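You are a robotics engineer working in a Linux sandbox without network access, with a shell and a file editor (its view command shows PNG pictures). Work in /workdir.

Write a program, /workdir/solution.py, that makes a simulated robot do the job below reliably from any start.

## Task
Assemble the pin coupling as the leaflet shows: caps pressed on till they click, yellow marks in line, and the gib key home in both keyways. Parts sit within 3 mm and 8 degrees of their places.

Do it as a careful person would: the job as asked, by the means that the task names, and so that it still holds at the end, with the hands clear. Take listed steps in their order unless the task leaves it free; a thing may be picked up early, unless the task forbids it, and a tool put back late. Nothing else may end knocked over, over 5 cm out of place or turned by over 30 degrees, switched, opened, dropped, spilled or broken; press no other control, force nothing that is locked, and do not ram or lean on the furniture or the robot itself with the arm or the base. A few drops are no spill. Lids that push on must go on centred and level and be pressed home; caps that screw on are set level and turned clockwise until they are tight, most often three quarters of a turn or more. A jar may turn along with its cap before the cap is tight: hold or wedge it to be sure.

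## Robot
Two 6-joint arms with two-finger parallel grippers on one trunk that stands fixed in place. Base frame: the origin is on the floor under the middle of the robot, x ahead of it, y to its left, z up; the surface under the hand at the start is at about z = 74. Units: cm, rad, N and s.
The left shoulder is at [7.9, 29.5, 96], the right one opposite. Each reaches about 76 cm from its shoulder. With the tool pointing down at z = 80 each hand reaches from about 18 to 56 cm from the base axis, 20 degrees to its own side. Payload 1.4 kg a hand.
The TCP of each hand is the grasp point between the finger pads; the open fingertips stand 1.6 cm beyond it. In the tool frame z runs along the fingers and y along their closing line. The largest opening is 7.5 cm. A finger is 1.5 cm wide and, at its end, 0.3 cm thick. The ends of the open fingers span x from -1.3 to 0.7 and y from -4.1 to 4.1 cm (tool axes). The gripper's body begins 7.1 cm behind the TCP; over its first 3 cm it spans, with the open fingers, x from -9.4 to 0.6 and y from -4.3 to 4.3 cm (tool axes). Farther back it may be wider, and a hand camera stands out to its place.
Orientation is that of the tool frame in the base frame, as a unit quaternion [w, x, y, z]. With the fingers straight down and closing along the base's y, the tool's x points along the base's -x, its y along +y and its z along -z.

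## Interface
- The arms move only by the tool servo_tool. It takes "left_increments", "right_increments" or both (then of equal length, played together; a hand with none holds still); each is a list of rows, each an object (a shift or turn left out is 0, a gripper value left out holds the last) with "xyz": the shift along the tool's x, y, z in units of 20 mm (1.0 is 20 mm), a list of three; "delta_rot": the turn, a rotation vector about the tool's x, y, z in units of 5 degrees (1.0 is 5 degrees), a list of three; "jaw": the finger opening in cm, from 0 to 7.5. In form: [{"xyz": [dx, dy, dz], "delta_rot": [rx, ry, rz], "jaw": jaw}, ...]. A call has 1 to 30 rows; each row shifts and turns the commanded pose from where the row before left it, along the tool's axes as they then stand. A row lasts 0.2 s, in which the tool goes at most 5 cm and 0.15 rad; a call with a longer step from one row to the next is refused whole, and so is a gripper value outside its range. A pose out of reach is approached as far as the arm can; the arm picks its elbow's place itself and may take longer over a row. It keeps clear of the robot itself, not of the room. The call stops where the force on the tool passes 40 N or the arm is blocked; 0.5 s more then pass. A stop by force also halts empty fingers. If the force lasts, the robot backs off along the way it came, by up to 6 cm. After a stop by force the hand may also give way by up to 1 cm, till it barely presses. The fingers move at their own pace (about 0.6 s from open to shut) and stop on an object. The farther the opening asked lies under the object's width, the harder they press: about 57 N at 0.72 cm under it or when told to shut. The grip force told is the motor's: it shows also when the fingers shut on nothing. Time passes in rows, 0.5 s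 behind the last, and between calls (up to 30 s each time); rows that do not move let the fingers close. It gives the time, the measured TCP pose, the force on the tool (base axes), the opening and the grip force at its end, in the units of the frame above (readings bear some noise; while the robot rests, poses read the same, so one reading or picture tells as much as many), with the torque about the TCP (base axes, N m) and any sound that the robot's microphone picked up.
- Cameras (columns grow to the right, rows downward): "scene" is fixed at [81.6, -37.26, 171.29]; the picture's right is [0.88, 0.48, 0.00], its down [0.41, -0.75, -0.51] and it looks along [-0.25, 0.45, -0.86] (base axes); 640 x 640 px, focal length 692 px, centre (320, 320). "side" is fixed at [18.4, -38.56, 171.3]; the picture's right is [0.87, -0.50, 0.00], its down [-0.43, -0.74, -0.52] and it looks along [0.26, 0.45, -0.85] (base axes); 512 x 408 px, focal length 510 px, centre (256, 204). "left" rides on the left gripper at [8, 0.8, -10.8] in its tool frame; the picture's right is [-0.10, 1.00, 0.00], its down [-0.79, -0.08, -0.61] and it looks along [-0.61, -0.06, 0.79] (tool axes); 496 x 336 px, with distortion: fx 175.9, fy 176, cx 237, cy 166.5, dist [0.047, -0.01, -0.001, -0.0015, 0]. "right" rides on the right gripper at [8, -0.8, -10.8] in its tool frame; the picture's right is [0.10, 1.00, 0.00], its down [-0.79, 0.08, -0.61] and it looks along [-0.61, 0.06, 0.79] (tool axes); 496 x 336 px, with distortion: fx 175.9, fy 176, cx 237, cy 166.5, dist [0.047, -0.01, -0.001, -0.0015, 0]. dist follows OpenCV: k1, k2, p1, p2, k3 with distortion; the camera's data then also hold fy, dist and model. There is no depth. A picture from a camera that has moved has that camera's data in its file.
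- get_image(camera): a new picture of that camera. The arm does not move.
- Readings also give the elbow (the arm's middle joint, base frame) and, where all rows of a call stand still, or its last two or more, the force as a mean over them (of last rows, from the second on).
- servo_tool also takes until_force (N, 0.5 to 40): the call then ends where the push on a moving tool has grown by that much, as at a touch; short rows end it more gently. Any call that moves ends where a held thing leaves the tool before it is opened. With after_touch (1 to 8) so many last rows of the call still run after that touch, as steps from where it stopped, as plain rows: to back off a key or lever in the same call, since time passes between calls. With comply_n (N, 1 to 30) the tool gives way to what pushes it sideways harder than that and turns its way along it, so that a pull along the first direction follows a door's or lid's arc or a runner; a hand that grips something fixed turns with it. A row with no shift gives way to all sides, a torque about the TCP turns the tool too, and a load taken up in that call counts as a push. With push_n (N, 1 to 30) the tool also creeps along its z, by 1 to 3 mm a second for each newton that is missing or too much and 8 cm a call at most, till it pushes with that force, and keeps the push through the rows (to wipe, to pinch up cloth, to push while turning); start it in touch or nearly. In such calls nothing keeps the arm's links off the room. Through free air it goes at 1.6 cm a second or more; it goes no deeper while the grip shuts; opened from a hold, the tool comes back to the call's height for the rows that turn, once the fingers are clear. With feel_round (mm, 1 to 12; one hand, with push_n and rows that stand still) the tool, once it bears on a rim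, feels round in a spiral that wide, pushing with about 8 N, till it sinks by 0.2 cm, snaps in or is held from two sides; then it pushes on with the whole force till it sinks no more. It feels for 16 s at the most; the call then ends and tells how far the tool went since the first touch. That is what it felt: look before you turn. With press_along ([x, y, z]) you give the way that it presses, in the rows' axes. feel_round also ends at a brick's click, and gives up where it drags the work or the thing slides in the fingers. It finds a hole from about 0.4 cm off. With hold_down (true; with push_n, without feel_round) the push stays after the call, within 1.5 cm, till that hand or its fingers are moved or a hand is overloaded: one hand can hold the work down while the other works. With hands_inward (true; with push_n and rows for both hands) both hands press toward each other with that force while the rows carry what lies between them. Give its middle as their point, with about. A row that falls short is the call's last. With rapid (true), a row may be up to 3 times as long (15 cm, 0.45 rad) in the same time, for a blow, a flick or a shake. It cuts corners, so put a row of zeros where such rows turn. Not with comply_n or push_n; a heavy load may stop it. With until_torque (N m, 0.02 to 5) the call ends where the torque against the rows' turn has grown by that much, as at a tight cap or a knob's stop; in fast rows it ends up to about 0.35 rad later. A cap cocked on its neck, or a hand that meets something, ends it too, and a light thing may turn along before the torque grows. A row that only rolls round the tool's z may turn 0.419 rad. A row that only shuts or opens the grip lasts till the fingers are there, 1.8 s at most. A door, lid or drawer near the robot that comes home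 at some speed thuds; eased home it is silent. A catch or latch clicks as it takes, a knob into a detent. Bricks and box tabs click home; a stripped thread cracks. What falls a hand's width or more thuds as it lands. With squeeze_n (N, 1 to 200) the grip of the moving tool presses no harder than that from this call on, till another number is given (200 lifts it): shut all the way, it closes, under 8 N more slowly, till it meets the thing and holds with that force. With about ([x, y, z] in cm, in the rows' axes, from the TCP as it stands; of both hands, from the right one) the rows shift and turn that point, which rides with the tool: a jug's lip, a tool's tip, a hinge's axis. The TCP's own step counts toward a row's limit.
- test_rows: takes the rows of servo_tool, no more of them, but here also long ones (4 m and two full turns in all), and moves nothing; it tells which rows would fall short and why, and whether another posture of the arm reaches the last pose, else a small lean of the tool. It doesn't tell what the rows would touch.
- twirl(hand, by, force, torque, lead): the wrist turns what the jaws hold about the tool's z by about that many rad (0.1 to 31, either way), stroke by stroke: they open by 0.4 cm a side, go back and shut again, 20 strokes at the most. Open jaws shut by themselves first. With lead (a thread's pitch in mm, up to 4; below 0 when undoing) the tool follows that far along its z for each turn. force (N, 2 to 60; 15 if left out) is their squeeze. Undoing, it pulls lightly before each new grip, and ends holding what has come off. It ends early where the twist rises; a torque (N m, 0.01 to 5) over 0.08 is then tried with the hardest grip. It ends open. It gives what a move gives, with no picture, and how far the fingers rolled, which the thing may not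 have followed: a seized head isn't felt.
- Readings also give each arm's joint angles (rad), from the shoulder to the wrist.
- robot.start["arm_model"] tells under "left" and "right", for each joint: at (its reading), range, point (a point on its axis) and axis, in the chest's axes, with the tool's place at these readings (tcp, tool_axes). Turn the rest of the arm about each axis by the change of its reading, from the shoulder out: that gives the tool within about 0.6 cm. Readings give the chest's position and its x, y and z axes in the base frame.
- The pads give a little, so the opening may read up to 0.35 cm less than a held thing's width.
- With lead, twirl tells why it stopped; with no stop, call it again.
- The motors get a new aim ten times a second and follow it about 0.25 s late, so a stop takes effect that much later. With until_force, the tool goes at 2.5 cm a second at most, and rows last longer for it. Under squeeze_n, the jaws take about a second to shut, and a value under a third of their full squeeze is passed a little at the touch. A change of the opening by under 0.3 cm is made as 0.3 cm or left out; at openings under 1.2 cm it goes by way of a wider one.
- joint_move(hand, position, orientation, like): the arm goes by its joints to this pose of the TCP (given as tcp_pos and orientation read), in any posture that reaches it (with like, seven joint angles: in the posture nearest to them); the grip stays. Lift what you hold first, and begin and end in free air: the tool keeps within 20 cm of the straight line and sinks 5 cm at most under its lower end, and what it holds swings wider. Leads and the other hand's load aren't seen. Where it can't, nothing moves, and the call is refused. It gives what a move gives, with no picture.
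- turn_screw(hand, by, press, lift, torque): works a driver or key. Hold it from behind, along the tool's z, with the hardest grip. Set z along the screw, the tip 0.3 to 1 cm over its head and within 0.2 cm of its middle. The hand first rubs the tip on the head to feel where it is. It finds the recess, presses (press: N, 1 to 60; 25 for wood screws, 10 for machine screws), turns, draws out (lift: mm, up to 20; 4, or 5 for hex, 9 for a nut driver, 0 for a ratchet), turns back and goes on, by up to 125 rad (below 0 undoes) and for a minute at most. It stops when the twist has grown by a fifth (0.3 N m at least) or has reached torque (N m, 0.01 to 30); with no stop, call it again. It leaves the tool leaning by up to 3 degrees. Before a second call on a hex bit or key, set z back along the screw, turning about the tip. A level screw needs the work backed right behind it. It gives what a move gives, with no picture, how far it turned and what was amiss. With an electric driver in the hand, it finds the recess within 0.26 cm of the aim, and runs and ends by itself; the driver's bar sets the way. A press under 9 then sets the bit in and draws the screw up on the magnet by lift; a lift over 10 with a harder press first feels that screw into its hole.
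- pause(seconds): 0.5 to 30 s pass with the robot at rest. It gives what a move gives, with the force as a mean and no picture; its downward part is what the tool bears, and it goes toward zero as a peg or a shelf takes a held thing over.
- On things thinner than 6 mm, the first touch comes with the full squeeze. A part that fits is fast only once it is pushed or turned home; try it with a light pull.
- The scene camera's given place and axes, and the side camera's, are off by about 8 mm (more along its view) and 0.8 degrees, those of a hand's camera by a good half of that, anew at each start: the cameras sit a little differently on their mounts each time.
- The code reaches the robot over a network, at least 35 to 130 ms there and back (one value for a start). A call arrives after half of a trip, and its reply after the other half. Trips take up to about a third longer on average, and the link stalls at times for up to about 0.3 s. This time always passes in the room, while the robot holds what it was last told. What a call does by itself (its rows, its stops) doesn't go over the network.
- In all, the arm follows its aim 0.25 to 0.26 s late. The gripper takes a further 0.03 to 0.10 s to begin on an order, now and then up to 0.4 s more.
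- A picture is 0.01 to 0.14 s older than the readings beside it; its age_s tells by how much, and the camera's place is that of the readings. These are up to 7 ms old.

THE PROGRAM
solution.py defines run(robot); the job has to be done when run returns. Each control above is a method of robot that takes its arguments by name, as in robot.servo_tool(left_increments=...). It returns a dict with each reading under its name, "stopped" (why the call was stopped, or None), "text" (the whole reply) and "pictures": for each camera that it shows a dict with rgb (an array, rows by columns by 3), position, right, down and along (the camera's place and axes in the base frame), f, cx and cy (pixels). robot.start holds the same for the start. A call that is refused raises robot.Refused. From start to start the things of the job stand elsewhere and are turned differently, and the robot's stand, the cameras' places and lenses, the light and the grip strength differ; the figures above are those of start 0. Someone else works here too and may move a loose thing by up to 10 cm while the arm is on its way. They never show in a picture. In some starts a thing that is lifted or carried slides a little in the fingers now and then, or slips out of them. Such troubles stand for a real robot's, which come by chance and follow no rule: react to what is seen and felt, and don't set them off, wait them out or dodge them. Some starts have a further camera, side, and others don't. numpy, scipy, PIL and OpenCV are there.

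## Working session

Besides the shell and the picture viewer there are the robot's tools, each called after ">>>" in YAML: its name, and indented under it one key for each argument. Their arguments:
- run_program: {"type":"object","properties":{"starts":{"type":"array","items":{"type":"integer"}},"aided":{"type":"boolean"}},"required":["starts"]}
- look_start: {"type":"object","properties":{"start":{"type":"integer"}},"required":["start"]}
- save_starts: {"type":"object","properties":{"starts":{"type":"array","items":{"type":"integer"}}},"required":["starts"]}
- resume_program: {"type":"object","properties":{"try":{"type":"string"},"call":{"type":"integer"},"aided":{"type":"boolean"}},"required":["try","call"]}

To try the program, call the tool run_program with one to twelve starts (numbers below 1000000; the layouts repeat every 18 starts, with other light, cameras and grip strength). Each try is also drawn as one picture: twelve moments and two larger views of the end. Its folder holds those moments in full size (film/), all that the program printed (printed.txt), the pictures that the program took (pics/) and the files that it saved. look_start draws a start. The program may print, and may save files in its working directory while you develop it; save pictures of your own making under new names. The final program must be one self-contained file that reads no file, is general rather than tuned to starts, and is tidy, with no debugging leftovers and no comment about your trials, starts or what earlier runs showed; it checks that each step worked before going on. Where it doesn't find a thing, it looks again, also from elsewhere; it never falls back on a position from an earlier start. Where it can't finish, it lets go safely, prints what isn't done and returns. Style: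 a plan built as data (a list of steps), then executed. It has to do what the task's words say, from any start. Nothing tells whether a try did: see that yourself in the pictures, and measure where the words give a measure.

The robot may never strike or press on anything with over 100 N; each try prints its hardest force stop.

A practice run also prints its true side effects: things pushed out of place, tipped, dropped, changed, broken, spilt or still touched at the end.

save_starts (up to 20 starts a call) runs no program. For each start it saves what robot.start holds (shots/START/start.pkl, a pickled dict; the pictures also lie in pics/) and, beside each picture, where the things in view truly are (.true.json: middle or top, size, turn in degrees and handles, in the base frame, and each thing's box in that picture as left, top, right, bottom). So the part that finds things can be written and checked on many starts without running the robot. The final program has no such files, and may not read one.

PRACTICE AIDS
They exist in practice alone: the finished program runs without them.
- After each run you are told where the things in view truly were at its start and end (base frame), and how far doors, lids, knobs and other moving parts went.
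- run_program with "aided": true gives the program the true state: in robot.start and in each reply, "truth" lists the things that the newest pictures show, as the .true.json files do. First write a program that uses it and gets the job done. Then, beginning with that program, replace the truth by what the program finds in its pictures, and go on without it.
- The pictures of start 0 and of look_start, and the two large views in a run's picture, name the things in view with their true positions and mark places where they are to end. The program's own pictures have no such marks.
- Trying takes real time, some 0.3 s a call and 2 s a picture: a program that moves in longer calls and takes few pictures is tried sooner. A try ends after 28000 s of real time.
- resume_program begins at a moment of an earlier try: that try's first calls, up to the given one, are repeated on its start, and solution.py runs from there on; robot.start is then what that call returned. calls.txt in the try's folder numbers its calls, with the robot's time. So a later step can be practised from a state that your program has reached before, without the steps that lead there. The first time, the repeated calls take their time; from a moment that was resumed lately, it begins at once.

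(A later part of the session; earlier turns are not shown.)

```bash
cd /workdir && cat p/80_motion.py; sed -n 1,110p p/72_search.py
```

```text
# ---------------------------------------------------------------- moving

TAKE_UP = rad(0.03)       # a joint's play is taken up for a move longer than this
LEAST_TURN = rad(1.2)     # the wrist's friction swallows a smaller turn
STIFFNESS = 13.0          # N for each cm that the hand is pushed up from its aim
TOUCH_FORCE = 8.0
ELBOW_PACE = 0.012        # rad a row: a nearly straight arm swerves if its true and its reckoned bend part faster


class Trouble(Exception):
    """A step didn't go as it should."""


class GiveUp(Exception):
    """A step can't be done."""


def rows_through(hand, aims):
    """The rows of servo_tool that lead from the first of some joint angles through the others."""
    rows, stations = [], [(chain(hand.side, q)[0], np.subtract(*np.maximum(hand.bends(q), 0))) for q in aims]
    for (a, was), (b, then) in zip(stations, stations[1:]):
        step = twist_of(inv(a) @ b)
        n = math.ceil(max(norm(step[:3]) / 4.8, norm(step[3:]) / 0.145, abs(then - was) / ELBOW_PACE, 0.1))
        rows += [{"xyz": (turn(-i * step[3:] / n) @ step[:3] / n / 2).tolist(),
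                  "delta_rot": (np.degrees(step[3:]) / n / 5).tolist()} for i in range(n)]
    return rows


def trailing(behind, way, most):
    """How far something that follows the joints loosely is behind them after they have gone a way."""
    for step in np.diff(way, axis=0):
        behind = np.clip(behind + step, -most, most)
    return behind


def steadied(hand, T, point):
    """A tool pose with the hand's present turn if that is too near to mend; a point in its frame keeps its place."""
    R = hand.T[:3, :3]
    return T if norm(turn_of(R.T @ T[:3, :3])) > LEAST_TURN else pose(carry(T, point) - R @ point, R)


class Motion:
    """Moves the hands to true poses, making up for the arms' errors, play and friction."""

    def __init__(self, robot, scene):
        self.robot, self.scene, self.clicked = robot, scene, False

    def other(self, hand):
        return next(other for other in self.scene.hands.values() if other is not hand)

    def call(self, hand, rows, **options):
        """Plays some rows and takes in the readings. Returns whether it went unstopped."""
        before = hand.q
        try:
            reply = self.robot.servo_tool(**{hand.name + "_increments": rows}, **options)
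        except self.robot.Refused as refusal:
            raise Trouble(f"a move was refused: {refusal}") from None
        self.scene.read(reply)
        self.clicked |= any(sound in str(reply.get("heard")) for sound in ("snap", "click"))
        hand.play = trailing(hand.play, [before, hand.q], PLAY)
        hand.lag = np.where(abs(hand.q - before) > TAKE_UP, np.sign(hand.q - before) * LAG, hand.lag)
        hand.stir(hand.q - before, 3 if reply["stopped"] or "push_n" in options else 1)
        if hand.held and not hand.grips(hand.hold):
            self.scene.lose(hand.held)
            name, hand.held = hand.held.kind.name, None
            raise Trouble(f"the {name} left the fingers")
        return not reply["stopped"]

    def play(self, hand, way, jaw=None, **options):
        """Takes a hand through true joint angles. Returns whether it got there."""
        q, (play, lag), first = hand.true_q, (hand.play, hand.lag), (hand.play, hand.lag)
        readings, aims = [hand.q], [hand.q + lag]
        for target in way:
            sense = np.sign(target - q)
            q, play, lag = np.where(abs(target - q) > TAKE_UP, (target, sense * PLAY, sense * LAG), (q, play, lag))
            readings.append(hand.reading_for(target) + play)
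            aims.append(readings[-1] + lag)
        rows = rows_through(hand, aims)
        if jaw is not None:
            rows[0]["jaw"] = float(min(jaw, 7.5))
        if not all(self.call(hand, rows[at:at + 30], **options) for at in range(0, len(rows), 30)):
            return False
        hand.play, hand.lag = trailing(first[0], readings[:-1] + [hand.q], PLAY), trailing(first[1], aims, LAG)
        self.scene.belief.stamp += 1
        return norm((chain(hand.side, way[-1])[0] - hand.T)[:3, 3]) < 1.5

    def jaw(self, hand, width, **options):
        self.call(hand, [{"jaw": float(min(width, 7.5))}], **options)

    def line(self, hand, *poses, step=1.0, partly=False, **options):
        """Goes straight from pose to pose; if partly, no farther than the arm reaches."""
        way = [q for a, b in zip((hand.T, *poses), poses) for q in straight(hand.side, a, b, step)]
        least = min(-0.035, hand.leeway_at(hand.true_q) - 0.005)
        within = list(takewhile(lambda q: hand.leeway_at(q) > least, way))
        if len(within) < len(way) and not partly:
            raise Trouble(f"the {hand.name} hand can't reach that far")
        return bool(within) and self.play(hand, within, **options)

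    def lower(self, hand, T, force, step=0.3, up=Z):
        """Goes level to over a pose and then down to it, unless it touches something first."""
        return self.line(hand, shifted(T, up * (up @ (hand.T - T)[:3, 3])), T, step=step, until_force=force)

    def rise(self, hand, free, height, up=Z):
        """Draws the hand straight up until it is free, and on to a height; a load on it swallows part of a lift."""
        clear, goal = shifted(hand.T, free * up), hover_of(hand, hand.T, height)
        for _ in range(3):
            self.line(hand, *[clear] * bool(hand.T[2, 3] < clear[2, 3]), goal, step=0.7, partly=True)
            if hand.T[2, 3] > goal[2, 3] - 0.5:
                return

    def press(self, hand, force, up, **options):
        """Pushes down with a force and takes the load off again."""
        self.call(hand, [{"xyz": [0, 0, 0]}] * 5, push_n=force, press_along=(-up @ hand.T[:3, :3]).tolist(), **options)
        load = (hand.force - hand.idle) @ up
        if load > 4:
            self.line(hand, shifted(hand.T, (load - 2) / STIFFNESS * up))

    def travel(self, hand, T, then=None, jaw=None):
        """Goes to a pose by a clear way. The other hand makes room there, and at the pose that comes then."""
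        other, needed = self.other(hand), balls_at(hand, T, T if then is None else then)
        for attempt, care in enumerate((1.0, 1.0, 0.5, 0.1)):
            if attempt or balls_gap(other.balls(), needed) < ARM_GAP:
                if not self.park(other, needed, 5.0 * attempt) or attempt > 2:
                    self.park(hand)
                    self.park(other, needed, 5.0 * attempt)
            way = find_way(Room(self.scene), hand, other, T, max(hand.width, jaw or 0), care)
            if way and self.play(hand, way, jaw):
                return
            needed = np.concatenate([needed, hand.balls()], axis=1)
        raise Trouble(f"no way for the {hand.name} hand")

    def park(self, hand, needed=None, spare=0.0):
        """Draws a hand back, so far that the balls that the other arm needs are free, if it can with some to spare."""
        room = Room(self.scene)
        parks = [(math.inf if needed is None else balls_gap(balls_at(hand, T), needed) - ARM_GAP, T)
                 for T in parks_of(hand.side) if room.hand_gap(T, hand.width) > 1]
        for care, (gap, T) in product(CARES, sorted(parks, key=lambda park: max(spare - park[0], 0))):
            if gap > 0 and norm((hand.T - T)[:3, 3]) < 2:
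                return True
            way = gap > 0 and find_way(room, hand, self.other(hand), T, hand.width, care)
            if way:
                return self.play(hand, way)
        return False

    def park_both(self):
        """Returns whether both hands are drawn back."""
        left, right = self.scene.hands.values()
        return (self.park(left) & self.park(right)) or (self.park(left) & self.park(right))


# ---------------------------------------------------------------- finding things

NOTHING = 0.0, None, None, None
SNUG = spread_of(0.1, 0.1, 0.1, 1, 1, 1)
LEAST_FILL = 0.2
VIVID = "red", "yellow"
CLOSE_WORTH = 1.5     # of closeness against merit, in telling one pose of a part from another
THIN_WORTH = 0.3      # the merit that the thin key gains by fitting into the outline of any other grey part
TURNS = np.radians(np.arange(0, 360, 4))
SPINS = [spun(rad(angle)) for angle in range(0, 360, 15)]
GRID = np.stack(np.meshgrid(np.arange(10, 110), np.arange(-90, 90), TABLE, indexing="ij"), -1)[:, :, 0]


def best_match(plan, inner, outer, yaws):
    """How well and where on a map of the GRID one box stands out from a larger one; each has a middle x and half sizes."""
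    x, y = np.mgrid[-30:31, -30:31].astype(np.float32)
    found = []
    for yaw in np.radians(yaws):
        u, v = x * math.cos(yaw) + y * math.sin(yaw), y * math.cos(yaw) - x * math.sin(yaw)
        under, around = (ramp(length - abs(u - at), -0.5, 0.5) * ramp(width - abs(v), -0.5, 0.5) for at, length, width in (inner, outer))
        around -= under
        match = cv2.filter2D(plan, -1, under / under.sum() - around / around.sum(), borderType=cv2.BORDER_CONSTANT)
        found.append((match.max(), pose(GRID[np.unravel_index(match.argmax(), match.shape)], turn(yaw * Z))))
    return max(found, key=first)


def resting(kind, middle, ground, *angles):
    """The pose of a thing on the ground with its middle over a point, at a roll, tilt and yaw in degrees."""
    R = Rotation.from_euler("zyz", angles, degrees=True).as_matrix()
    return pose(np.r_[(middle - R @ kind.shape.middle)[:2], ground - (kind.shape.corners @ R[2]).min()], R)


def is_upright(T):
    return T[2, 2] > math.cos(rad(28))


def lies_flat(kind, T):
    return min(abs(deg(angle_between(T[:3, 2], Z)) - abs(tilt)) for tilt in kind.rests) < 0.6


def rarity(kind, T):
    """The merit by which a pose has to be better than an upright one to be taken instead."""
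    return 0.06 * (T[2, 2] < 0.99) + 0.1 * (not lies_flat(kind, T))


@dataclass(eq=False)
class Seat:
    """A place for a part: a pose in a parent frame."""
    parent: Frame
    local: np.ndarray
    rims: tuple = ()       # how high over its place the part is at each rim that it passes on its way in
    bite: float = 0.0      # and when it has caught, so that it may be pressed
    force: float = 0.0     # with which it has to be pressed home
    clicks: bool = False
    lean: float = 0.0      # by which the part has room to lean in it

    @property
    def T(self):
        return self.parent.T @ self.local if self.parent else self.local

    @property
    def depth(self):
        return max(self.rims, default=0.0)

    def over(self, height):
        return self.T @ pose(height * Z) if self.rims else shifted(self.T, height * Z)

    def turned(self, angle):
        return replace(self, local=self.local @ spun(angle))

    def leant(self, share=1.0):
        """The place of a part that leans back by a share of its room. Leaning forward, the key is hard to grip."""
        pivot = pose(self.depth / 2 * Z)
        return replace(self, local=self.local @ pivot @ pose(R=turn(share * self.lean * X)) @ inv(pivot))

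    def leanings(self):
        return [self.leant(share) for share in ((1, 0, -1) if self.lean else (0,))]

    def heights(self):
        """The places of a part that has stuck on its way in, as it can't where it has room to lean."""
        return [replace(self, local=self.local @ pose(height * Z), rims=(max(self.depth - height, 0.0),))
                for height in np.arange(0.4, self.depth + 0.1, 0.2) if not self.lean]


def sockets_for(scene, kind, but=None):
    """The free places in the racks where such a part can stand."""
    seats = [Seat(rack, pose((x, 0, z)), (depth,), depth - 0.3, lean=rad(leans[kind.name]))
             for rack in scene.all(*RACKS) for x, z, depth, leans in rack.kind.sockets if kind.name in leans]
    return [seat for seat in seats if set(scene.near(carry(seat.T, kind.shape.middle), 1.5)) <= {but}]


def keyway_scores(view, shaft, blockers):
    """For each of the TURNS of a shaft that was fitted in a picture, how much of its keyway then shows."""
    T = view.shown(view.seen[shaft])
    T = T @ spun(-azimuth(T[:3, 0]))
    plain, scores = view.outline(PLAIN_SHAFT, T, blockers, 0.7), np.zeros(len(TURNS))
    top = plain.points[:, 2] > 6.1
    for i, angle in enumerate(TURNS if top.sum() >= 8 else ()):
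        line = view.outline(KEYWAY, T @ spun(angle), blockers, 0.8)
        if len(line.uv):
            own = ((cdist(line.uv, plain.uv) > 1.5) | (abs(line.normals @ plain.normals.T) < 0.8)).all(1)
            scores[i] = 0.8 * (view.support(line) - 0.25) @ (own * np.where(line.points[:, 2] > 6.19, 1, 0.1))
        rim, gap = view.support(plain)[top], unit(plain.points[top, :2]) @ spun(angle)[:2, 1] > 0.955
        scores[i] += 0.7 * (rim.mean() - rim[gap]).sum()
    return scores


class Volume:
```

```bash
cd /workdir && cat dev/log.py | head -120; cat t123.py
```

```text
LOG = open("log.txt", "a") if "OFFLINE" not in globals() else sys.stdout
DEV = {}
def log(*a):
    r = DEV["robot"]
    print(f"[{r.n} {r.clock:.0f}s]", *a, file=LOG, flush=True)
def _wrap(cls, name, before=None, after=None):
    f = getattr(cls, name)
    def g(self, *a, **k):
        if before: before(self, *a, **k)
        r = f(self, *a, **k)
        if after: after(self, r, *a, **k)
        return r
    setattr(cls, name, g)
def _sig(t, o): return np.sqrt(np.diag(t.doubt(o)))[:3] * 10
def _st(T): return f"tilt {deg(tilt_of(T)):.0f} head {deg(wrap(azimuth(T[:3, 1]) - math.pi / 2)):.0f}"
_wrap(Worker, "grasp", before=lambda s, t, st: log("PICK", t.kind.name, t.T[:3, 3], "lying" * (not is_upright(t.T)), st.hand.name, _st(st.tool(t.T)), "open", round(st.opening, 2), "cost", round(st.cost, 1)),
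      after=lambda s, r, t, st: log(" picked w", st.hand.width, "grip err mm/deg", twist_of(inv(st.grip.local) @ t.local) * ([10] * 3 + [57.3] * 3)))
_wrap(Worker, "put", before=lambda s, h, seat: log("PUT", h.held.kind.name, seat.T[:3, 3], seat.rims, seat.parent and seat.parent.kind.name))
_wrap(Worker, "judge", after=lambda s, r, se, t, p: log(" judge", round(r, 2), [round(float(Search(s.scene, [v], t).worth()[0]), 2) for v in se], "at", offset(t, p) * 10, "lean", round(deg(angle_between(t.T[:3, 2], Z)))))
_wrap(Worker, "insert", after=lambda s, r, h, *a, **k: log(" insert ->", r, k))
_wrap(Worker, "press_again", before=lambda s, t, seat: log("AGAIN", t.kind.name, offset(t, seat) * 10))
_wrap(Lookout, "confirm", after=lambda s, v, h, t, *a: log("  confirm", t.T[:3, 3], "rate/sur", t in v.seen and (round(float(v.seen[t].rate), 2), round(float(v.seen[t].surprise), 1)), "sig", _sig(t, h)))
_wrap(Lookout, "find_keyway", after=lambda s, r, t: log(" KEYWAY", round(deg(azimuth(t.T[:3, 1])), 1), "base", round(deg(azimuth(s.scene.all(BASE)[0].T[:3, 1])), 1)))
def _obs(s, views, h, seat, t):
    o = inv(seat.T) @ t.T
    log("  obs off", seat.T[:3, :3] @ o[:3, 3] * 10, "lean", round(deg(angle_between(o[:3, 2], Z)), 1), ("yaw %.1f" % deg(azimuth(o[:3, 0]))) * t.kind.keyed, "sig", _sig(t, seat.parent),
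        " | ".join(" ".join(f"{x.kind.name[:3]}:{f.rate:.2f}/{f.surprise:.0f}" for x, f in v.seen.items() if x in (t, seat.parent) or x.kind is BASE) for v in views))
_wrap(Worker, "observe", after=_obs)
def _call(s, _, h, rows, **k):
    r = DEV["robot"].last
    extra = [l for l in r["text"].split("\n") if not l.split(":")[0].strip() in r and l.strip() and "joints allow" not in l]
    new = {k: v for k, v in r.items() if k not in DEV["robot"].start and k != "stopped" and "allow" not in k and "mean" not in k and "so far" not in k}
    if r["stopped"] or extra or new or "push_n" in k: log("   STOP", k, str(r["stopped"])[:260].replace("the force on the tool changed by as much as was asked; the commanded pose now lies on the row's line, as far along as the tool got", "force"), "F", h.force - h.idle, [e[:200] for e in extra[:4] if e != r["stopped"]], new)
_wrap(Motion, "call", after=_call)
_wrap(Lookout, "watch", after=lambda s, r, h, T, *a: log("  watch from", s.motion.other(h).camera.T[:3, 3] - T[:3, 3], h.name, _st(T)))
def _things(s, r, *a, **k): log("SEARCHED", [(t.kind.name[:6], t.T[:2, 3].round().astype(int).tolist(), round(float(t.merit), 1)) for t in s.scene.things if t.state != "seated"])
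_wrap(Lookout, "search", after=_things)
def _found(s, t, v, uv, kinds, *a):
    if len(s.views) <= 3 and s.scene.all(LEAFLET) or t and not t.checked:
        log(" FOUND" if len(s.views) > 3 else " INSPECTED", t and (t.kind.name, t.middle, "axis", t.T[:3, 2], round(float(t.merit), 2), [round(float(v.seen[t].rate), 2) if t in v.seen else None for v in s.views[:3]]))
_wrap(Search, "explain", after=_found)
_wrap(Scene, "forget", before=lambda s, t: log("   forget", t.kind.name, t.T[:3, 3]))
_wrap(Scene, "mind_turn", before=lambda s, v, h: DEV.update(was=h.held.local.copy()), after=lambda s, r, v, h: norm(DEV["was"] - h.held.local) > 1e-6 and log("   TURNED", twist_of(inv(DEV["was"]) @ h.held.local) * (10, 10, 10, 57, 57, 57)))
import builtins
def print(*a, **k):
    if not k and a and isinstance(a[0], Exception) and not isinstance(a[0], (Trouble, GiveUp)): log("   ERROR", traceback.format_exc())
    builtins.print(*a, **k)
_init = Trouble.__init__
Trouble.__init__ = lambda s, *a: (_init(s, *a), log("   TROUBLE", *a))[0]
if "STEPS" in globals(): PLAN = PLAN[:STEPS]
_SHARED = {f"{k.name}{i}": x for k in FIXTURES + PARTS + (LEAFLET,) for i, x in enumerate((k, *k.holds))}
_SHARED.update({c.__name__: c for c in (Worker, Scene, Motion, Lookout, Belief, Frame, Thing, Hand, Seat)})
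def save_state(worker, done, path):
    p = pickle.Pickler(open(path, "wb")); ids = {id(v): k for k, v in _SHARED.items()}; ids[id(DEV["robot"])] = "robot"
    p.persistent_id = lambda o: ids.get(id(o)); p.dump((worker, done))
def load_state(f):
    p = pickle.Unpickler(f); p.persistent_load = lambda k: DEV["robot"] if k == "robot" else _SHARED[k]
    return p.load()
_carry = carry_out
def carry_out(worker, step, done):
    if step.name in done: return
    log("STEP", step.name)
    try:
        if "OFFLINE" not in globals(): save_state(worker, done, f"state_{DEV['robot'].n}_{step.name.replace(' ', '')}.pkl")
    except Exception as e: log("NOSTATE", repr(e))
    _carry(worker, step, done)
_run = run
def run(robot):
    DEV["robot"] = robot = Recorder(robot) if "OFFLINE" not in globals() else robot
    try:
        if "STATE" in globals() and robot.start["clock"] > 5:
            import base64, io, zlib
            worker, done = load_state(io.BytesIO(zlib.decompress(base64.b64decode(STATE))))
            try:
                for step in PLAN: carry_out(worker, step, done)
            finally: worker.stand_down()
        else: _run(robot)
    except Exception as e:
        if type(e).__name__ == "End": raise
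        log(traceback.format_exc()); print("EXC", repr(e))
"key: the insertions of each run"
import re,glob,sys
for b in sys.argv[1:]:
  for run in sorted(glob.glob('runs/'+b+'_*')):
    try: L=open(run+'/log.txt').read().split('\n')
    except: continue
    on=False; out=[]
    for i,l in enumerate(L):
        if 'STEP gib' in l: on=True
        if not on: continue
        if 'PUT' in l: out.append('|'+('rack' if 'rack' in l else 'hub' if 'upper' in l else 'table'))
        if 'insert ->' in l:
            o=[x for x in L[i-4:i] if 'obs off' in x][-1]; v=[float(x) for x in re.search(r'off \[(.*?)\]',o).group(1).split()]
            out.append(('T' if 'True' in l.split('->')[1][:6] else 'F@%s:%d'%(l.split()[0][1:],v[2])))
        if 'judge' in l and 'lean' in l: out.append('j'+l.split('lean')[1].strip()+'/h'+re.search(r'at \[(.*?)\]',l).group(1).split()[2][:3])
        if 'TROUBLE' in l: out.append('!')
    print(run[5:],' '.join(out))
```

```bash
cd /workdir && for s in 160 161 162 163 165 166 167 168 169 170 171; do echo "== $s"; awk '/STEP gib key/{f=1} f' runs/023_start$s/log.txt | sed -E 's/^\[([0-9]+) [0-9]+s\] */\1 /; s/ +/ /g' | awk '/PUT gib key.*upper half/{g=1} /PUT gib key.*rack/{g=0} g' | grep -E 'obs off|STOP|TURNED|PUT|insert|watch|TROUBLE|judge' | sed -E 's/ (low|upp|pin|gib):.*//; s/\{.the right.*//' | cut -c1-110; done | head -230
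```

```text
== 160
680 PUT gib key [45.89 2.48 81.1 ] (5.9, 2.5) upper half
682 watch from [ -0.09 -32.65 9.47] left tilt 15 head -90
684 obs off [-2.27 0.99 70.99] lean 0.6 yaw -0.4 sig [0.17 0.47 0.46]
687 obs off [ 1.57 0.74 63.84] lean 0.7 yaw -0.4 sig [0.14 0.4 0.41]
690 obs off [ 1.4 0.12 64.82] lean 0.2 yaw -0.3 sig [0.13 0.39 0.4 ]
693 obs off [-0.75 -0.23 63.27] lean 0.4 yaw -0.6 sig [0.13 0.37 0.4 ]
696 obs off [ 0.54 -1.26 30.65] lean 0.5 yaw -0.7 sig [0.1 0.43 0.44]
699 obs off [ 0.46 -0.56 28.31] lean 0.4 yaw -0.7 sig [0.1 0.47 0.42]
700 STOP {'until_force': 8.0} stopped in row 12 (left hand): force F [ 1.6 -2.3 2.3] [] {'stopped in row 12 (l
702 obs off [-0.05 -1.77 0.63] lean 0.7 yaw -0.6 sig [0.13 0.93 0.71]
702 insert -> True {'feel': False}
703 STOP {'push_n': 20, 'press_along': [0.2621554867862905, 0.002112342204524563, 0.965023335862021]} None F [
706 obs off [-0.3 -1.41 1.94] lean 0.6 yaw -0.7 sig [0.16 1.22 0.9 ]
707 STOP {'push_n': 25, 'press_along': [0.2599247289932462, -0.0016721729510295455, 0.9656274328618765]} None 
710 obs off [-0.03 -1.45 1.95] lean 0.5 yaw -0.7 sig [0.18 1.46 1.05]
714 obs off [ 0.26 0. -0.01] lean 0.2 yaw 0.6 sig [0.2 0.3 0.63]
714 judge 1.93 [0.0, 1.93] at [-0.26 -0.01 -0.01] lean 0
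== 161
740 PUT gib key [50.99 -7.11 81.08] (5.9, 2.5) upper half
742 watch from [-29.21 8.77 16.37] right tilt 46 head 90
744 obs off [-1.18 -4.41 68.32] lean 0.6 yaw -0.2 sig [0.13 0.35 0.27]
747 obs off [ 0.61 -0.49 72.01] lean 0.5 yaw -0.2 sig [0.13 0.3 0.25]
750 obs off [-0.41 -0.09 66.2 ] lean 0.6 yaw -0.1 sig [0.12 0.27 0.23]
753 obs off [ 0.04 0.56 30.87] lean 0.6 yaw -0.0 sig [0.09 0.27 0.21]
754 STOP {'until_force': 8.0} stopped in row 7 (right hand): force F [ 1.1 -1.3 0.8] [] {'stopped in row 7 (ri
756 obs off [ 0. -0.11 23.2 ] lean 1.5 yaw -0.0 sig [0.15 0.37 0.41]
757 STOP {'until_force': 13.0} stopped in row 10 (right hand): force F [-0.9 -2. 1.1] [] {'stopped in row 10 (
759 obs off [ 0.77 3.12 13.92] lean 1.3 yaw -0.2 sig [0.16 0.9 0.5 ]
759 insert -> True {'feel': False}
760 STOP {'push_n': 20, 'press_along': [0.7339141938327451, -0.0031387749922829984, 0.6792349403427237]} None 
763 obs off [ 0.98 4.03 11.94] lean 2.2 yaw -0.6 sig [0.17 1.17 0.51]
764 STOP {'push_n': 25, 'press_along': [0.74096064806088, -0.00010114438188190456, 0.6715484403935571]} None F
767 obs off [ 1.13 5.42 11.18] lean 2.7 yaw -0.4 sig [0.18 1.36 0.55]
771 obs off [ 0.47 0.24 -0.14] lean 0.4 yaw 0.6 sig [0.17 0.25 0.29]
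771 judge 1.75 [1.77, 1.52] at [-0.47 -0.24 -0.14] lean 0
== 162
782 PUT gib key [50.91 7.38 81.17] (5.9, 2.5) upper half
784 watch from [-28.56 -6.27 16.57] right tilt 62 head 90
786 obs off [ 0.8 -1.28 74.98] lean 1.0 yaw 0.6 sig [0.15 0.35 0.26]
789 obs off [ 0.53 0.19 64.46] lean 1.3 yaw 0.9 sig [0.13 0.29 0.22]
792 obs off [ 0.65 0.66 30. ] lean 0.8 yaw 0.1 sig [0.1 0.31 0.2 ]
793 STOP {'until_force': 8.0} stopped in row 15 (right hand): force F [-0.6 -1.4 -0.6] [] {'stopped in row 15 
795 obs off [0.26 2.66 0.39] lean 2.2 yaw 1.0 sig [0.13 0.89 0.58]
795 insert -> True {'feel': False}
796 STOP {'push_n': 20, 'press_along': [0.8888458141940357, -0.0037746413829407286, 0.45819086707633455]} None
799 obs off [1.12 4.95 0.41] lean 3.7 yaw 1.6 sig [0.16 1.2 0.8 ]
804 obs off [0.03 0.11 0.63] lean 0.2 yaw 0.9 sig [0.17 0.24 0.29]
804 judge 1.74 [1.86, 1.04] at [-0.03 -0.11 0.63] lean 1
== 163
866 PUT gib key [51.06 2.61 81.11] (5.9, 2.5) upper half
868 watch from [-32.81 1.27 9.79] right tilt 56 head 89
870 obs off [ 1.58 -4.37 71.08] lean 0.2 yaw -0.3 sig [0.14 0.28 0.25]
873 obs off [ 0.1 1.68 70.17] lean 0.6 yaw -0.0 sig [0.13 0.23 0.23]
876 obs off [-0.44 1.27 66.38] lean 0.4 yaw 0.2 sig [0.12 0.23 0.22]
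879 obs off [-0.3 -0.43 63.34] lean 0.2 yaw 0.2 sig [0.11 0.22 0.22]
882 obs off [ 0.3 -1.8 29.44] lean 0.0 yaw 0.2 sig [0.1 0.24 0.23]
885 obs off [ 0.5 -1.58 28.99] lean 0.1 yaw 0.2 sig [0.09 0.26 0.23]
888 obs off [ 0.53 0.55 29.18] lean 0.5 yaw 0.3 sig [0.09 0.23 0.24]
889 STOP {'until_force': 8.0} stopped in row 15 (right hand): force F [-2.6 0. -1.1] [] {'stopped in row 15 (r
891 obs off [-0.15 2.85 2.23] lean 1.4 yaw 0.7 sig [0.12 0.87 0.38]
891 insert -> True {'feel': False}
892 STOP {'push_n': 20, 'press_along': [0.8331987563831209, -0.0024088687926932953, 0.5529683803914737]} None 
895 obs off [0.16 3.96 0.73] lean 2.7 yaw 0.3 sig [0.14 1.16 0.4 ]
900 obs off [-0.13 0.22 0.5 ] lean 0.2 yaw 1.0 sig [0.17 0.2 0.32]
900 judge 1.88 [1.89, 1.79] at [ 0.13 -0.22 0.5 ] lean 0
== 165
688 PUT gib key [ 51. -12.51 81.16] (5.9, 2.5) upper half
690 watch from [-31.54 9.68 9.31] right tilt 41 head 89
692 obs off [ 1.48 -3.76 74.63] lean 0.7 yaw 0.0 sig [0.15 0.34 0.28]
695 obs off [ 0.79 -1.66 65.3 ] lean 0.9 yaw 0.3 sig [0.13 0.3 0.25]
698 obs off [ 0.3 -0.01 63.63] lean 1.0 yaw 0.4 sig [0.12 0.27 0.24]
701 obs off [-0.07 1.14 29.05] lean 1.2 yaw 0.4 sig [0.1 0.34 0.24]
704 obs off [-0.42 -0.14 28.76] lean 0.5 yaw 0.1 sig [0.09 0.28 0.24]
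705 STOP {'until_force': 8.0} stopped in row 6 (right hand): force F [-8.4 0. 0.6] [] {'stopped in row 6 (righ
707 TURNED [ -0.2 -3.71 2.42 -10.9 0.27 0.14]
707 obs off [ 0.82 4.27 27.15] lean 12.0 yaw -0.0 sig [0.2 0.64 0.45]
708 STOP {'until_force': 13.0} stopped in row 6 (right hand): force F [-7.3 -0.3 2.5] [] {'stopped in row 6 (r
710 obs off [ 1.59 10.57 24.81] lean 2.4 yaw 0.7 sig [0.32 1.6 0.78]
710 insert -> False {'feel': False}
712 watch from [-31.72 9.4 8.94] right tilt 32 head 88
714 obs off [ 0.05 0.49 76.93] lean 0.4 yaw 0.4 sig [0.17 0.4 0.37]
717 obs off [-0.08 -0.06 65.93] lean 0.5 yaw 0.4 sig [0.14 0.36 0.34]
720 obs off [-0.13 -0.56 27.56] lean 0.4 yaw 0.7 sig [0.11 0.35 0.27]
721 STOP {'until_force': 8.0} stopped in row 5 (right hand): force F [ 1.4 -1. 0.5] [] {'stopped in row 5 (rig
723 obs off [ 0.55 -1.37 25.22] lean 1.5 yaw 0.7 sig [0.13 0.48 0.33]
724 STOP {'push_n': 12.0, 'press_along': [0.5265326377893299, 0.011444972825814349, 0.8500778752206187], 'feel
727 obs off [-0.05 -2.21 25.06] lean 2.8 yaw 0.1 sig [0.14 0.46 0.33]
727 insert -> False {'feel': True}
729 watch from [-31.74 9.29 9.04] right tilt 34 head 88
731 obs off [-1.39 -0.73 70.57] lean 0.9 yaw 0.5 sig [0.14 0.38 0.38]
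734 obs off [ 1.59 -0.3 64.72] lean 1.5 yaw 0.6 sig [0.13 0.32 0.35]
737 obs off [-0.22 -0.53 63.62] lean 0.8 yaw 0.2 sig [0.12 0.3 0.31]
740 obs off [ 0.11 0.05 30.81] lean 1.6 yaw -0.2 sig [0.1 0.34 0.29]
741 STOP {'until_force': 8.0} stopped in row 6 (right hand): force F [-4.4 -1.2 -1.3] [] {'stopped in row 6 (r
743 obs off [ 0.17 -0.93 24.89] lean 1.4 yaw 0.3 sig [0.11 0.37 0.31]
744 STOP {'push_n': 12.0, 'press_along': [0.6185306631657959, 0.009097384418868796, 0.7857079968540421], 'feel
747 obs off [-0.12 -2.19 24.51] lean 2.4 yaw 0.1 sig [0.12 0.38 0.4 ]
747 insert -> False {'feel': True}
748 TROUBLE the gib key doesn't go in
787 PUT gib key [ 51.04 -12.49 81.16] (5.9, 2.5) upper half
790 watch from [-26.3 7.87 7.41] right tilt -15 head -90
792 obs off [ 0.12 -2.72 77.07] lean 0.7 yaw 0.3 sig [0.19 0.25 0.32]
795 obs off [ 0.64 -1.38 62.55] lean 1.3 yaw -0.2 sig [0.17 0.21 0.3 ]
798 obs off [-0.47 0.69 64.55] lean 0.5 yaw 0.3 sig [0.16 0.21 0.29]
801 obs off [ 1.18 0.21 63.64] lean 0.4 yaw 0.3 sig [0.15 0.21 0.28]
804 obs off [-0.61 -0.03 30.49] lean 0.7 yaw 0.3 sig [0.13 0.22 0.31]
805 STOP {'until_force': 8.0} stopped in row 15 (right hand): force F [-3.4 -0.7 -1.2] [] {'stopped in row 15 
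807 obs off [-0.12 1.23 1.39] lean 1.8 yaw 0.3 sig [0.14 0.84 0.81]
807 insert -> True {'feel': False}
808 STOP {'push_n': 20, 'press_along': [-0.2663214435874113, 0.011074872931074255, 0.9638206450761747]} None F
811 obs off [0.06 1.18 1.47] lean 1.8 yaw 0.4 sig [0.17 1.16 0.99]
812 STOP {'push_n': 25, 'press_along': [-0.26634540510853494, 0.006860477793726713, 0.9638532352085499]} None 
815 obs off [0.35 1.25 0.55] lean 1.5 yaw 0.4 sig [0.18 1.4 1.14]
819 obs off [0.14 0.48 0.26] lean 0.3 yaw 1.2 sig [0.24 0.21 0.3 ]
819 judge 1.64 [1.48, 1.78] at [-0.14 -0.48 0.26] lean 0
== 166
751 PUT gib key [ 51.18 -11.79 81.15] (5.9, 2.5) upper half
753 watch from [-28.65 8.83 16.27] right tilt 51 head 89
755 obs off [-2.6 -1.53 73.74] lean 1.0 yaw -0.4 sig [0.15 0.35 0.25]
758 obs off [ 0.52 -1.07 64.12] lean 1.2 yaw -0.3 sig [0.12 0.29 0.22]
761 obs off [ 1.54 -1.06 65.17] lean 1.3 yaw -0.2 sig [0.12 0.27 0.21]
764 obs off [ 0.79 -0.04 62.52] lean 0.1 yaw 0.1 sig [0.11 0.26 0.21]
767 obs off [ 0.32 0.54 30.22] lean 0.2 yaw 0.2 sig [0.09 0.28 0.21]
768 STOP {'until_force': 8.0} stopped in row 14 (right hand): force F [ 1.4 0.5 -1. ] [] {'stopped in row 14 (
770 obs off [-0.09 2.09 18.05] lean 1.7 yaw 0.1 sig [0.21 1.53 0.5 ]
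770 insert -> True {'feel': False}
771 STOP {'push_n': 20, 'press_along': [0.8118812860943636, -0.005854609953598953, 0.583793200398953]} None F 
774 obs off [ 0.1 2.82 13.91] lean 3.4 yaw -0.1 sig [0.23 1.72 0.74]
775 STOP {'push_n': 25, 'press_along': [0.8286200332481716, -0.01166122802078842, 0.5596899644096224]} None F 
778 obs off [ 0.33 3.49 14.35] lean 3.6 yaw -0.2 sig [0.25 1.9 0.92]
783 obs off [-0.32 0.17 0.16] lean 0.2 yaw 1.0 sig [0.18 0.25 0.26]
783 judge 1.7 [1.71, 1.54] at [ 0.32 -0.17 0.16] lean 0
== 167
659 PUT gib key [41.07 -7.14 81.1 ] (5.9, 2.5) upper half
661 watch from [-19.25 20.45 7.58] right tilt 33 head 90
663 obs off [ 1.25 -1.05 74.56] lean 0.4 yaw -0.1 sig [0.16 0.43 0.3 ]
666 obs off [-0.2 -0.27 64.26] lean 0.5 yaw 0.3 sig [0.13 0.35 0.26]
669 obs off [ 0.04 0.75 29.71] lean 0.8 yaw 0.4 sig [0.1 0.33 0.26]
670 STOP {'until_force': 8.0} stopped in row 14 (right hand): force F [ 1.7 -1.4 1.8] [] {'stopped in row 14 (
672 obs off [-0.1 0.88 0.52] lean 0.9 yaw 0.1 sig [0.12 0.88 0.62]
672 insert -> True {'feel': False}
673 STOP {'push_n': 20, 'press_along': [0.5440043017882996, -0.0069060374903708015, 0.8390540067731108]} None 
676 obs off [-0.38 1.01 3.77] lean 0.6 yaw 0.0 sig [0.15 1.19 0.83]
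677 STOP {'push_n': 25, 'press_along': [0.5341638102383514, -0.00787466160750135, 0.8453443165575902]} None F 
680 obs off [-0.52 1.31 2.71] lean 0.8 yaw -0.1 sig [0.17 1.43 1. ]
684 obs off [0.03 0.19 0.03] lean 0.1 yaw 0.3 sig [0.18 0.24 0.25]
684 judge 1.81 [1.83, 1.7] at [-0.02 -0.19 0.03] lean 0
== 168
782 PUT gib key [55.87 -1.84 81.11] (5.9, 2.5) upper half
784 watch from [-33.05 1.25 9.61] right tilt 55 head 88
786 obs off [-0.19 -3.9 73.76] lean 1.1 yaw -0.3 sig [0.13 0.31 0.28]
789 obs off [-0.47 0.46 61.09] lean 1.0 yaw 0.0 sig [0.11 0.24 0.21]
792 obs off [ 0.83 0.11 31.73] lean 1.2 yaw 0.1 sig [0.1 0.26 0.21]
793 STOP {'until_force': 8.0} stopped in row 15 (right hand): force F [-0.4 -0.6 -0.3] [] {'stopped in row 15 
795 obs off [0.23 2.58 0.34] lean 1.5 yaw 0.4 sig [0.12 0.87 0.34]
795 insert -> True {'feel': False}
796 STOP {'push_n': 20, 'press_along': [0.8169708995128863, 0.002928701536275813, 0.5766714593738755]} None F 
799 obs off [0.79 4.38 0.61] lean 3.1 yaw 0.1 sig [0.15 1.16 0.39]
804 obs off [0.01 0.69 0.12] lean 0.4 yaw 1.1 sig [0.18 0.24 0.34]
804 judge 1.92 [1.96, 1.68] at [ 0.01 -0.69 0.12] lean 0
== 169
707 PUT gib key [ 50.49 -11.78 81.16] (5.9, 2.5) upper half
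709 watch from [-26.21 8.2 7.51] right tilt 55 head 89
711 TURNED [-0.2 7.5 1.52 0.15 0. -0.21]
711 obs off [ 7.04 -8.46 74.46] lean 0.4 yaw -0.7 sig [0.22 0.36 0.44]
711 TROUBLE no room to put the gib key in as it is held
749 PUT gib key [ 50.5 -11.78 81.16] (5.9, 2.5) upper half
751 watch from [-28.47 8.44 15.86] right tilt 32 head 89
753 TURNED [-0.18 14.59 5.1 5.37 -0.01 -0.18]
753 obs off [ -0.21 -15.88 79.29] lean 5.7 yaw -0.8 sig [0.25 0.77 0.72]
753 TROUBLE no room to put the gib key in as it is held
790 PUT gib key [ 50.52 -11.79 81.16] (5.9, 2.5) upper half
793 watch from [-26.22 7.85 7.34] right tilt -15 head -90
795 obs off [ 2.23 1.02 76.99] lean 1.3 yaw 0.1 sig [0.25 0.25 0.39]
798 obs off [-0.76 1.34 64.43] lean 0.3 yaw -0.1 sig [0.19 0.22 0.31]
801 obs off [ 0.06 0.88 63.35] lean 0.4 yaw 0.1 sig [0.18 0.21 0.27]
804 obs off [ 0.59 -0.81 31.68] lean 0.9 yaw -0.3 sig [0.14 0.23 0.28]
805 STOP {'until_force': 8.0} stopped in row 15 (right hand): force F [-3.6 -2.5 -1.8] [] {'stopped in row 15 
807 obs off [-0. 0.92 0.27] lean 1.9 yaw -0.4 sig [0.14 0.84 0.7 ]
807 insert -> True {'feel': False}
808 STOP {'push_n': 20, 'press_along': [-0.2565061125705189, 0.021615096181838343, 0.9663008857654022]} None F
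811 obs off [-0.03 1.2 0.13] lean 1.8 yaw 0.1 sig [0.16 1.16 0.9 ]
816 obs off [ 0.11 0.35 -0.3 ] lean 0.2 yaw 0.3 sig [0.29 0.22 0.31]
816 judge 0.94 [0.15, 1.77] at [-0.11 -0.35 -0.3 ] lean 0
820 judge 1.72 [1.72] at [-0.18 -0.41 -0.26] lean 0
== 170
744 PUT gib key [ 41.1 -17.1 81.15] (5.9, 2.5) upper half
746 watch from [-25.7 16.13 16.1 ] right tilt 39 head 89
748 TURNED [-0.15 5.68 2.84 -1.04 0.04 -0.04]
748 obs off [-0.34 -6.31 75.46] lean 0.7 yaw -0.0 sig [0.23 0.46 0.53]
749 watch from [-25.79 15.69 16.35] right tilt 40 head 89
751 obs off [ 1.05 1.17 72.54] lean 0.8 yaw -0.1 sig [0.17 0.34 0.31]
754 obs off [-0.25 -0.16 63.85] lean 1.0 yaw -0.1 sig [0.14 0.31 0.27]
757 obs off [ 0.56 0.12 30.46] lean 0.7 yaw 0.0 sig [0.11 0.31 0.29]
758 STOP {'until_force': 8.0} stopped in row 4 (right hand): force F [-3. 0.7 -3.4] [] {'stopped in row 4 (rig
760 obs off [ 0.59 -0.36 31.1 ] lean 1.2 yaw -0.2 sig [0.12 0.37 0.39]
761 STOP {'until_force': 13.0} stopped in row 4 (right hand): force F [-1.1 -0.1 -2.2] [] {'stopped in row 4 (
763 obs off [ 0.33 0.73 30.38] lean 0.4 yaw -0.0 sig [0.12 0.38 0.41]
763 insert -> False {'feel': False}
765 watch from [-25.78 15.54 16.26] right tilt 38 head 90
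767 obs off [-0.18 -0.74 71.06] lean 0.3 yaw 0.6 sig [0.15 0.35 0.34]
770 obs off [ 0.53 -0.34 64.84] lean 0.4 yaw 0.5 sig [0.13 0.3 0.28]
773 obs off [ 0.36 1.7 31.44] lean 0.4 yaw 0.5 sig [0.11 0.3 0.28]
776 obs off [ 0.39 0.57 30.8 ] lean 0.2 yaw 0.4 sig [0.1 0.29 0.29]
777 STOP {'until_force': 8.0} stopped in row 4 (right hand): force F [ 0. 0.1 -4.6] [] {'stopped in row 4 (rig
779 obs off [ 0.16 0.66 30.32] lean 0.3 yaw 0.2 sig [0.11 0.37 0.42]
780 STOP {'until_force': 13.0} stopped in row 5 (right hand): force F [ 3.7 -1.5 -1.3] [] {'stopped in row 5 (
782 obs off [ 0.52 0.09 28.93] lean 0.0 yaw 0.3 sig [0.12 0.39 0.38]
783 STOP {'push_n': 12.0, 'press_along': [0.6361640298043426, 0.0030454456625337587, 0.7715478290059531], 'fee
786 obs off [ 0.94 -3.18 24.04] lean 1.9 yaw 0.2 sig [0.13 0.43 0.4 ]
786 insert -> False {'feel': True}
788 watch from [-25.85 15.68 16.22] right tilt 41 head 89
790 obs off [-0.92 2.61 71.22] lean 1.6 yaw 0.1 sig [0.15 0.36 0.33]
793 obs off [-0.37 -0.17 64.88] lean 0.3 yaw -0.3 sig [0.13 0.31 0.29]
796 obs off [-0.27 0.78 30.59] lean 0.4 yaw -0.1 sig [0.11 0.32 0.28]
797 STOP {'until_force': 8.0} stopped in row 4 (right hand): force F [ 2.2 -0.2 -0.4] [] {'stopped in row 4 (r
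799 obs off [-0.15 1.01 28.48] lean 0.5 yaw -0.3 sig [0.12 0.4 0.36]
800 STOP {'until_force': 13.0} stopped in row 6 (right hand): force F [ 1. -0.8 1.7] [] {'stopped in row 6 (ri
802 obs off [-0.46 2.07 27.61] lean 2.1 yaw -0.4 sig [0.12 0.39 0.38]
803 STOP {'push_n': 12.0, 'press_along': [0.6646964599628054, -0.01034363503270165, 0.747041916713653], 'feel_
806 obs off [ 1.46 0.57 23.62] lean 4.3 yaw 0.1 sig [0.13 0.38 0.38]
806 insert -> False {'feel': True}
807 TROUBLE the gib key doesn't go in
841 PUT gib key [ 41.09 -17.09 81.16] (5.9, 2.5) upper half
842 TROUBLE the gib key left the fingers
905 PUT gib key [ 41.12 -17.05 81.14] (5.9, 2.5) upper half
907 watch from [-23.56 14.97 7.26] right tilt -26 head -90
909 obs off [-0.72 0.63 71.11] lean 0.4 yaw -0.3 sig [0.2 0.29 0.33]
912 obs off [-0.02 0.35 64.91] lean 0.9 yaw -0.4 sig [0.17 0.22 0.28]
```

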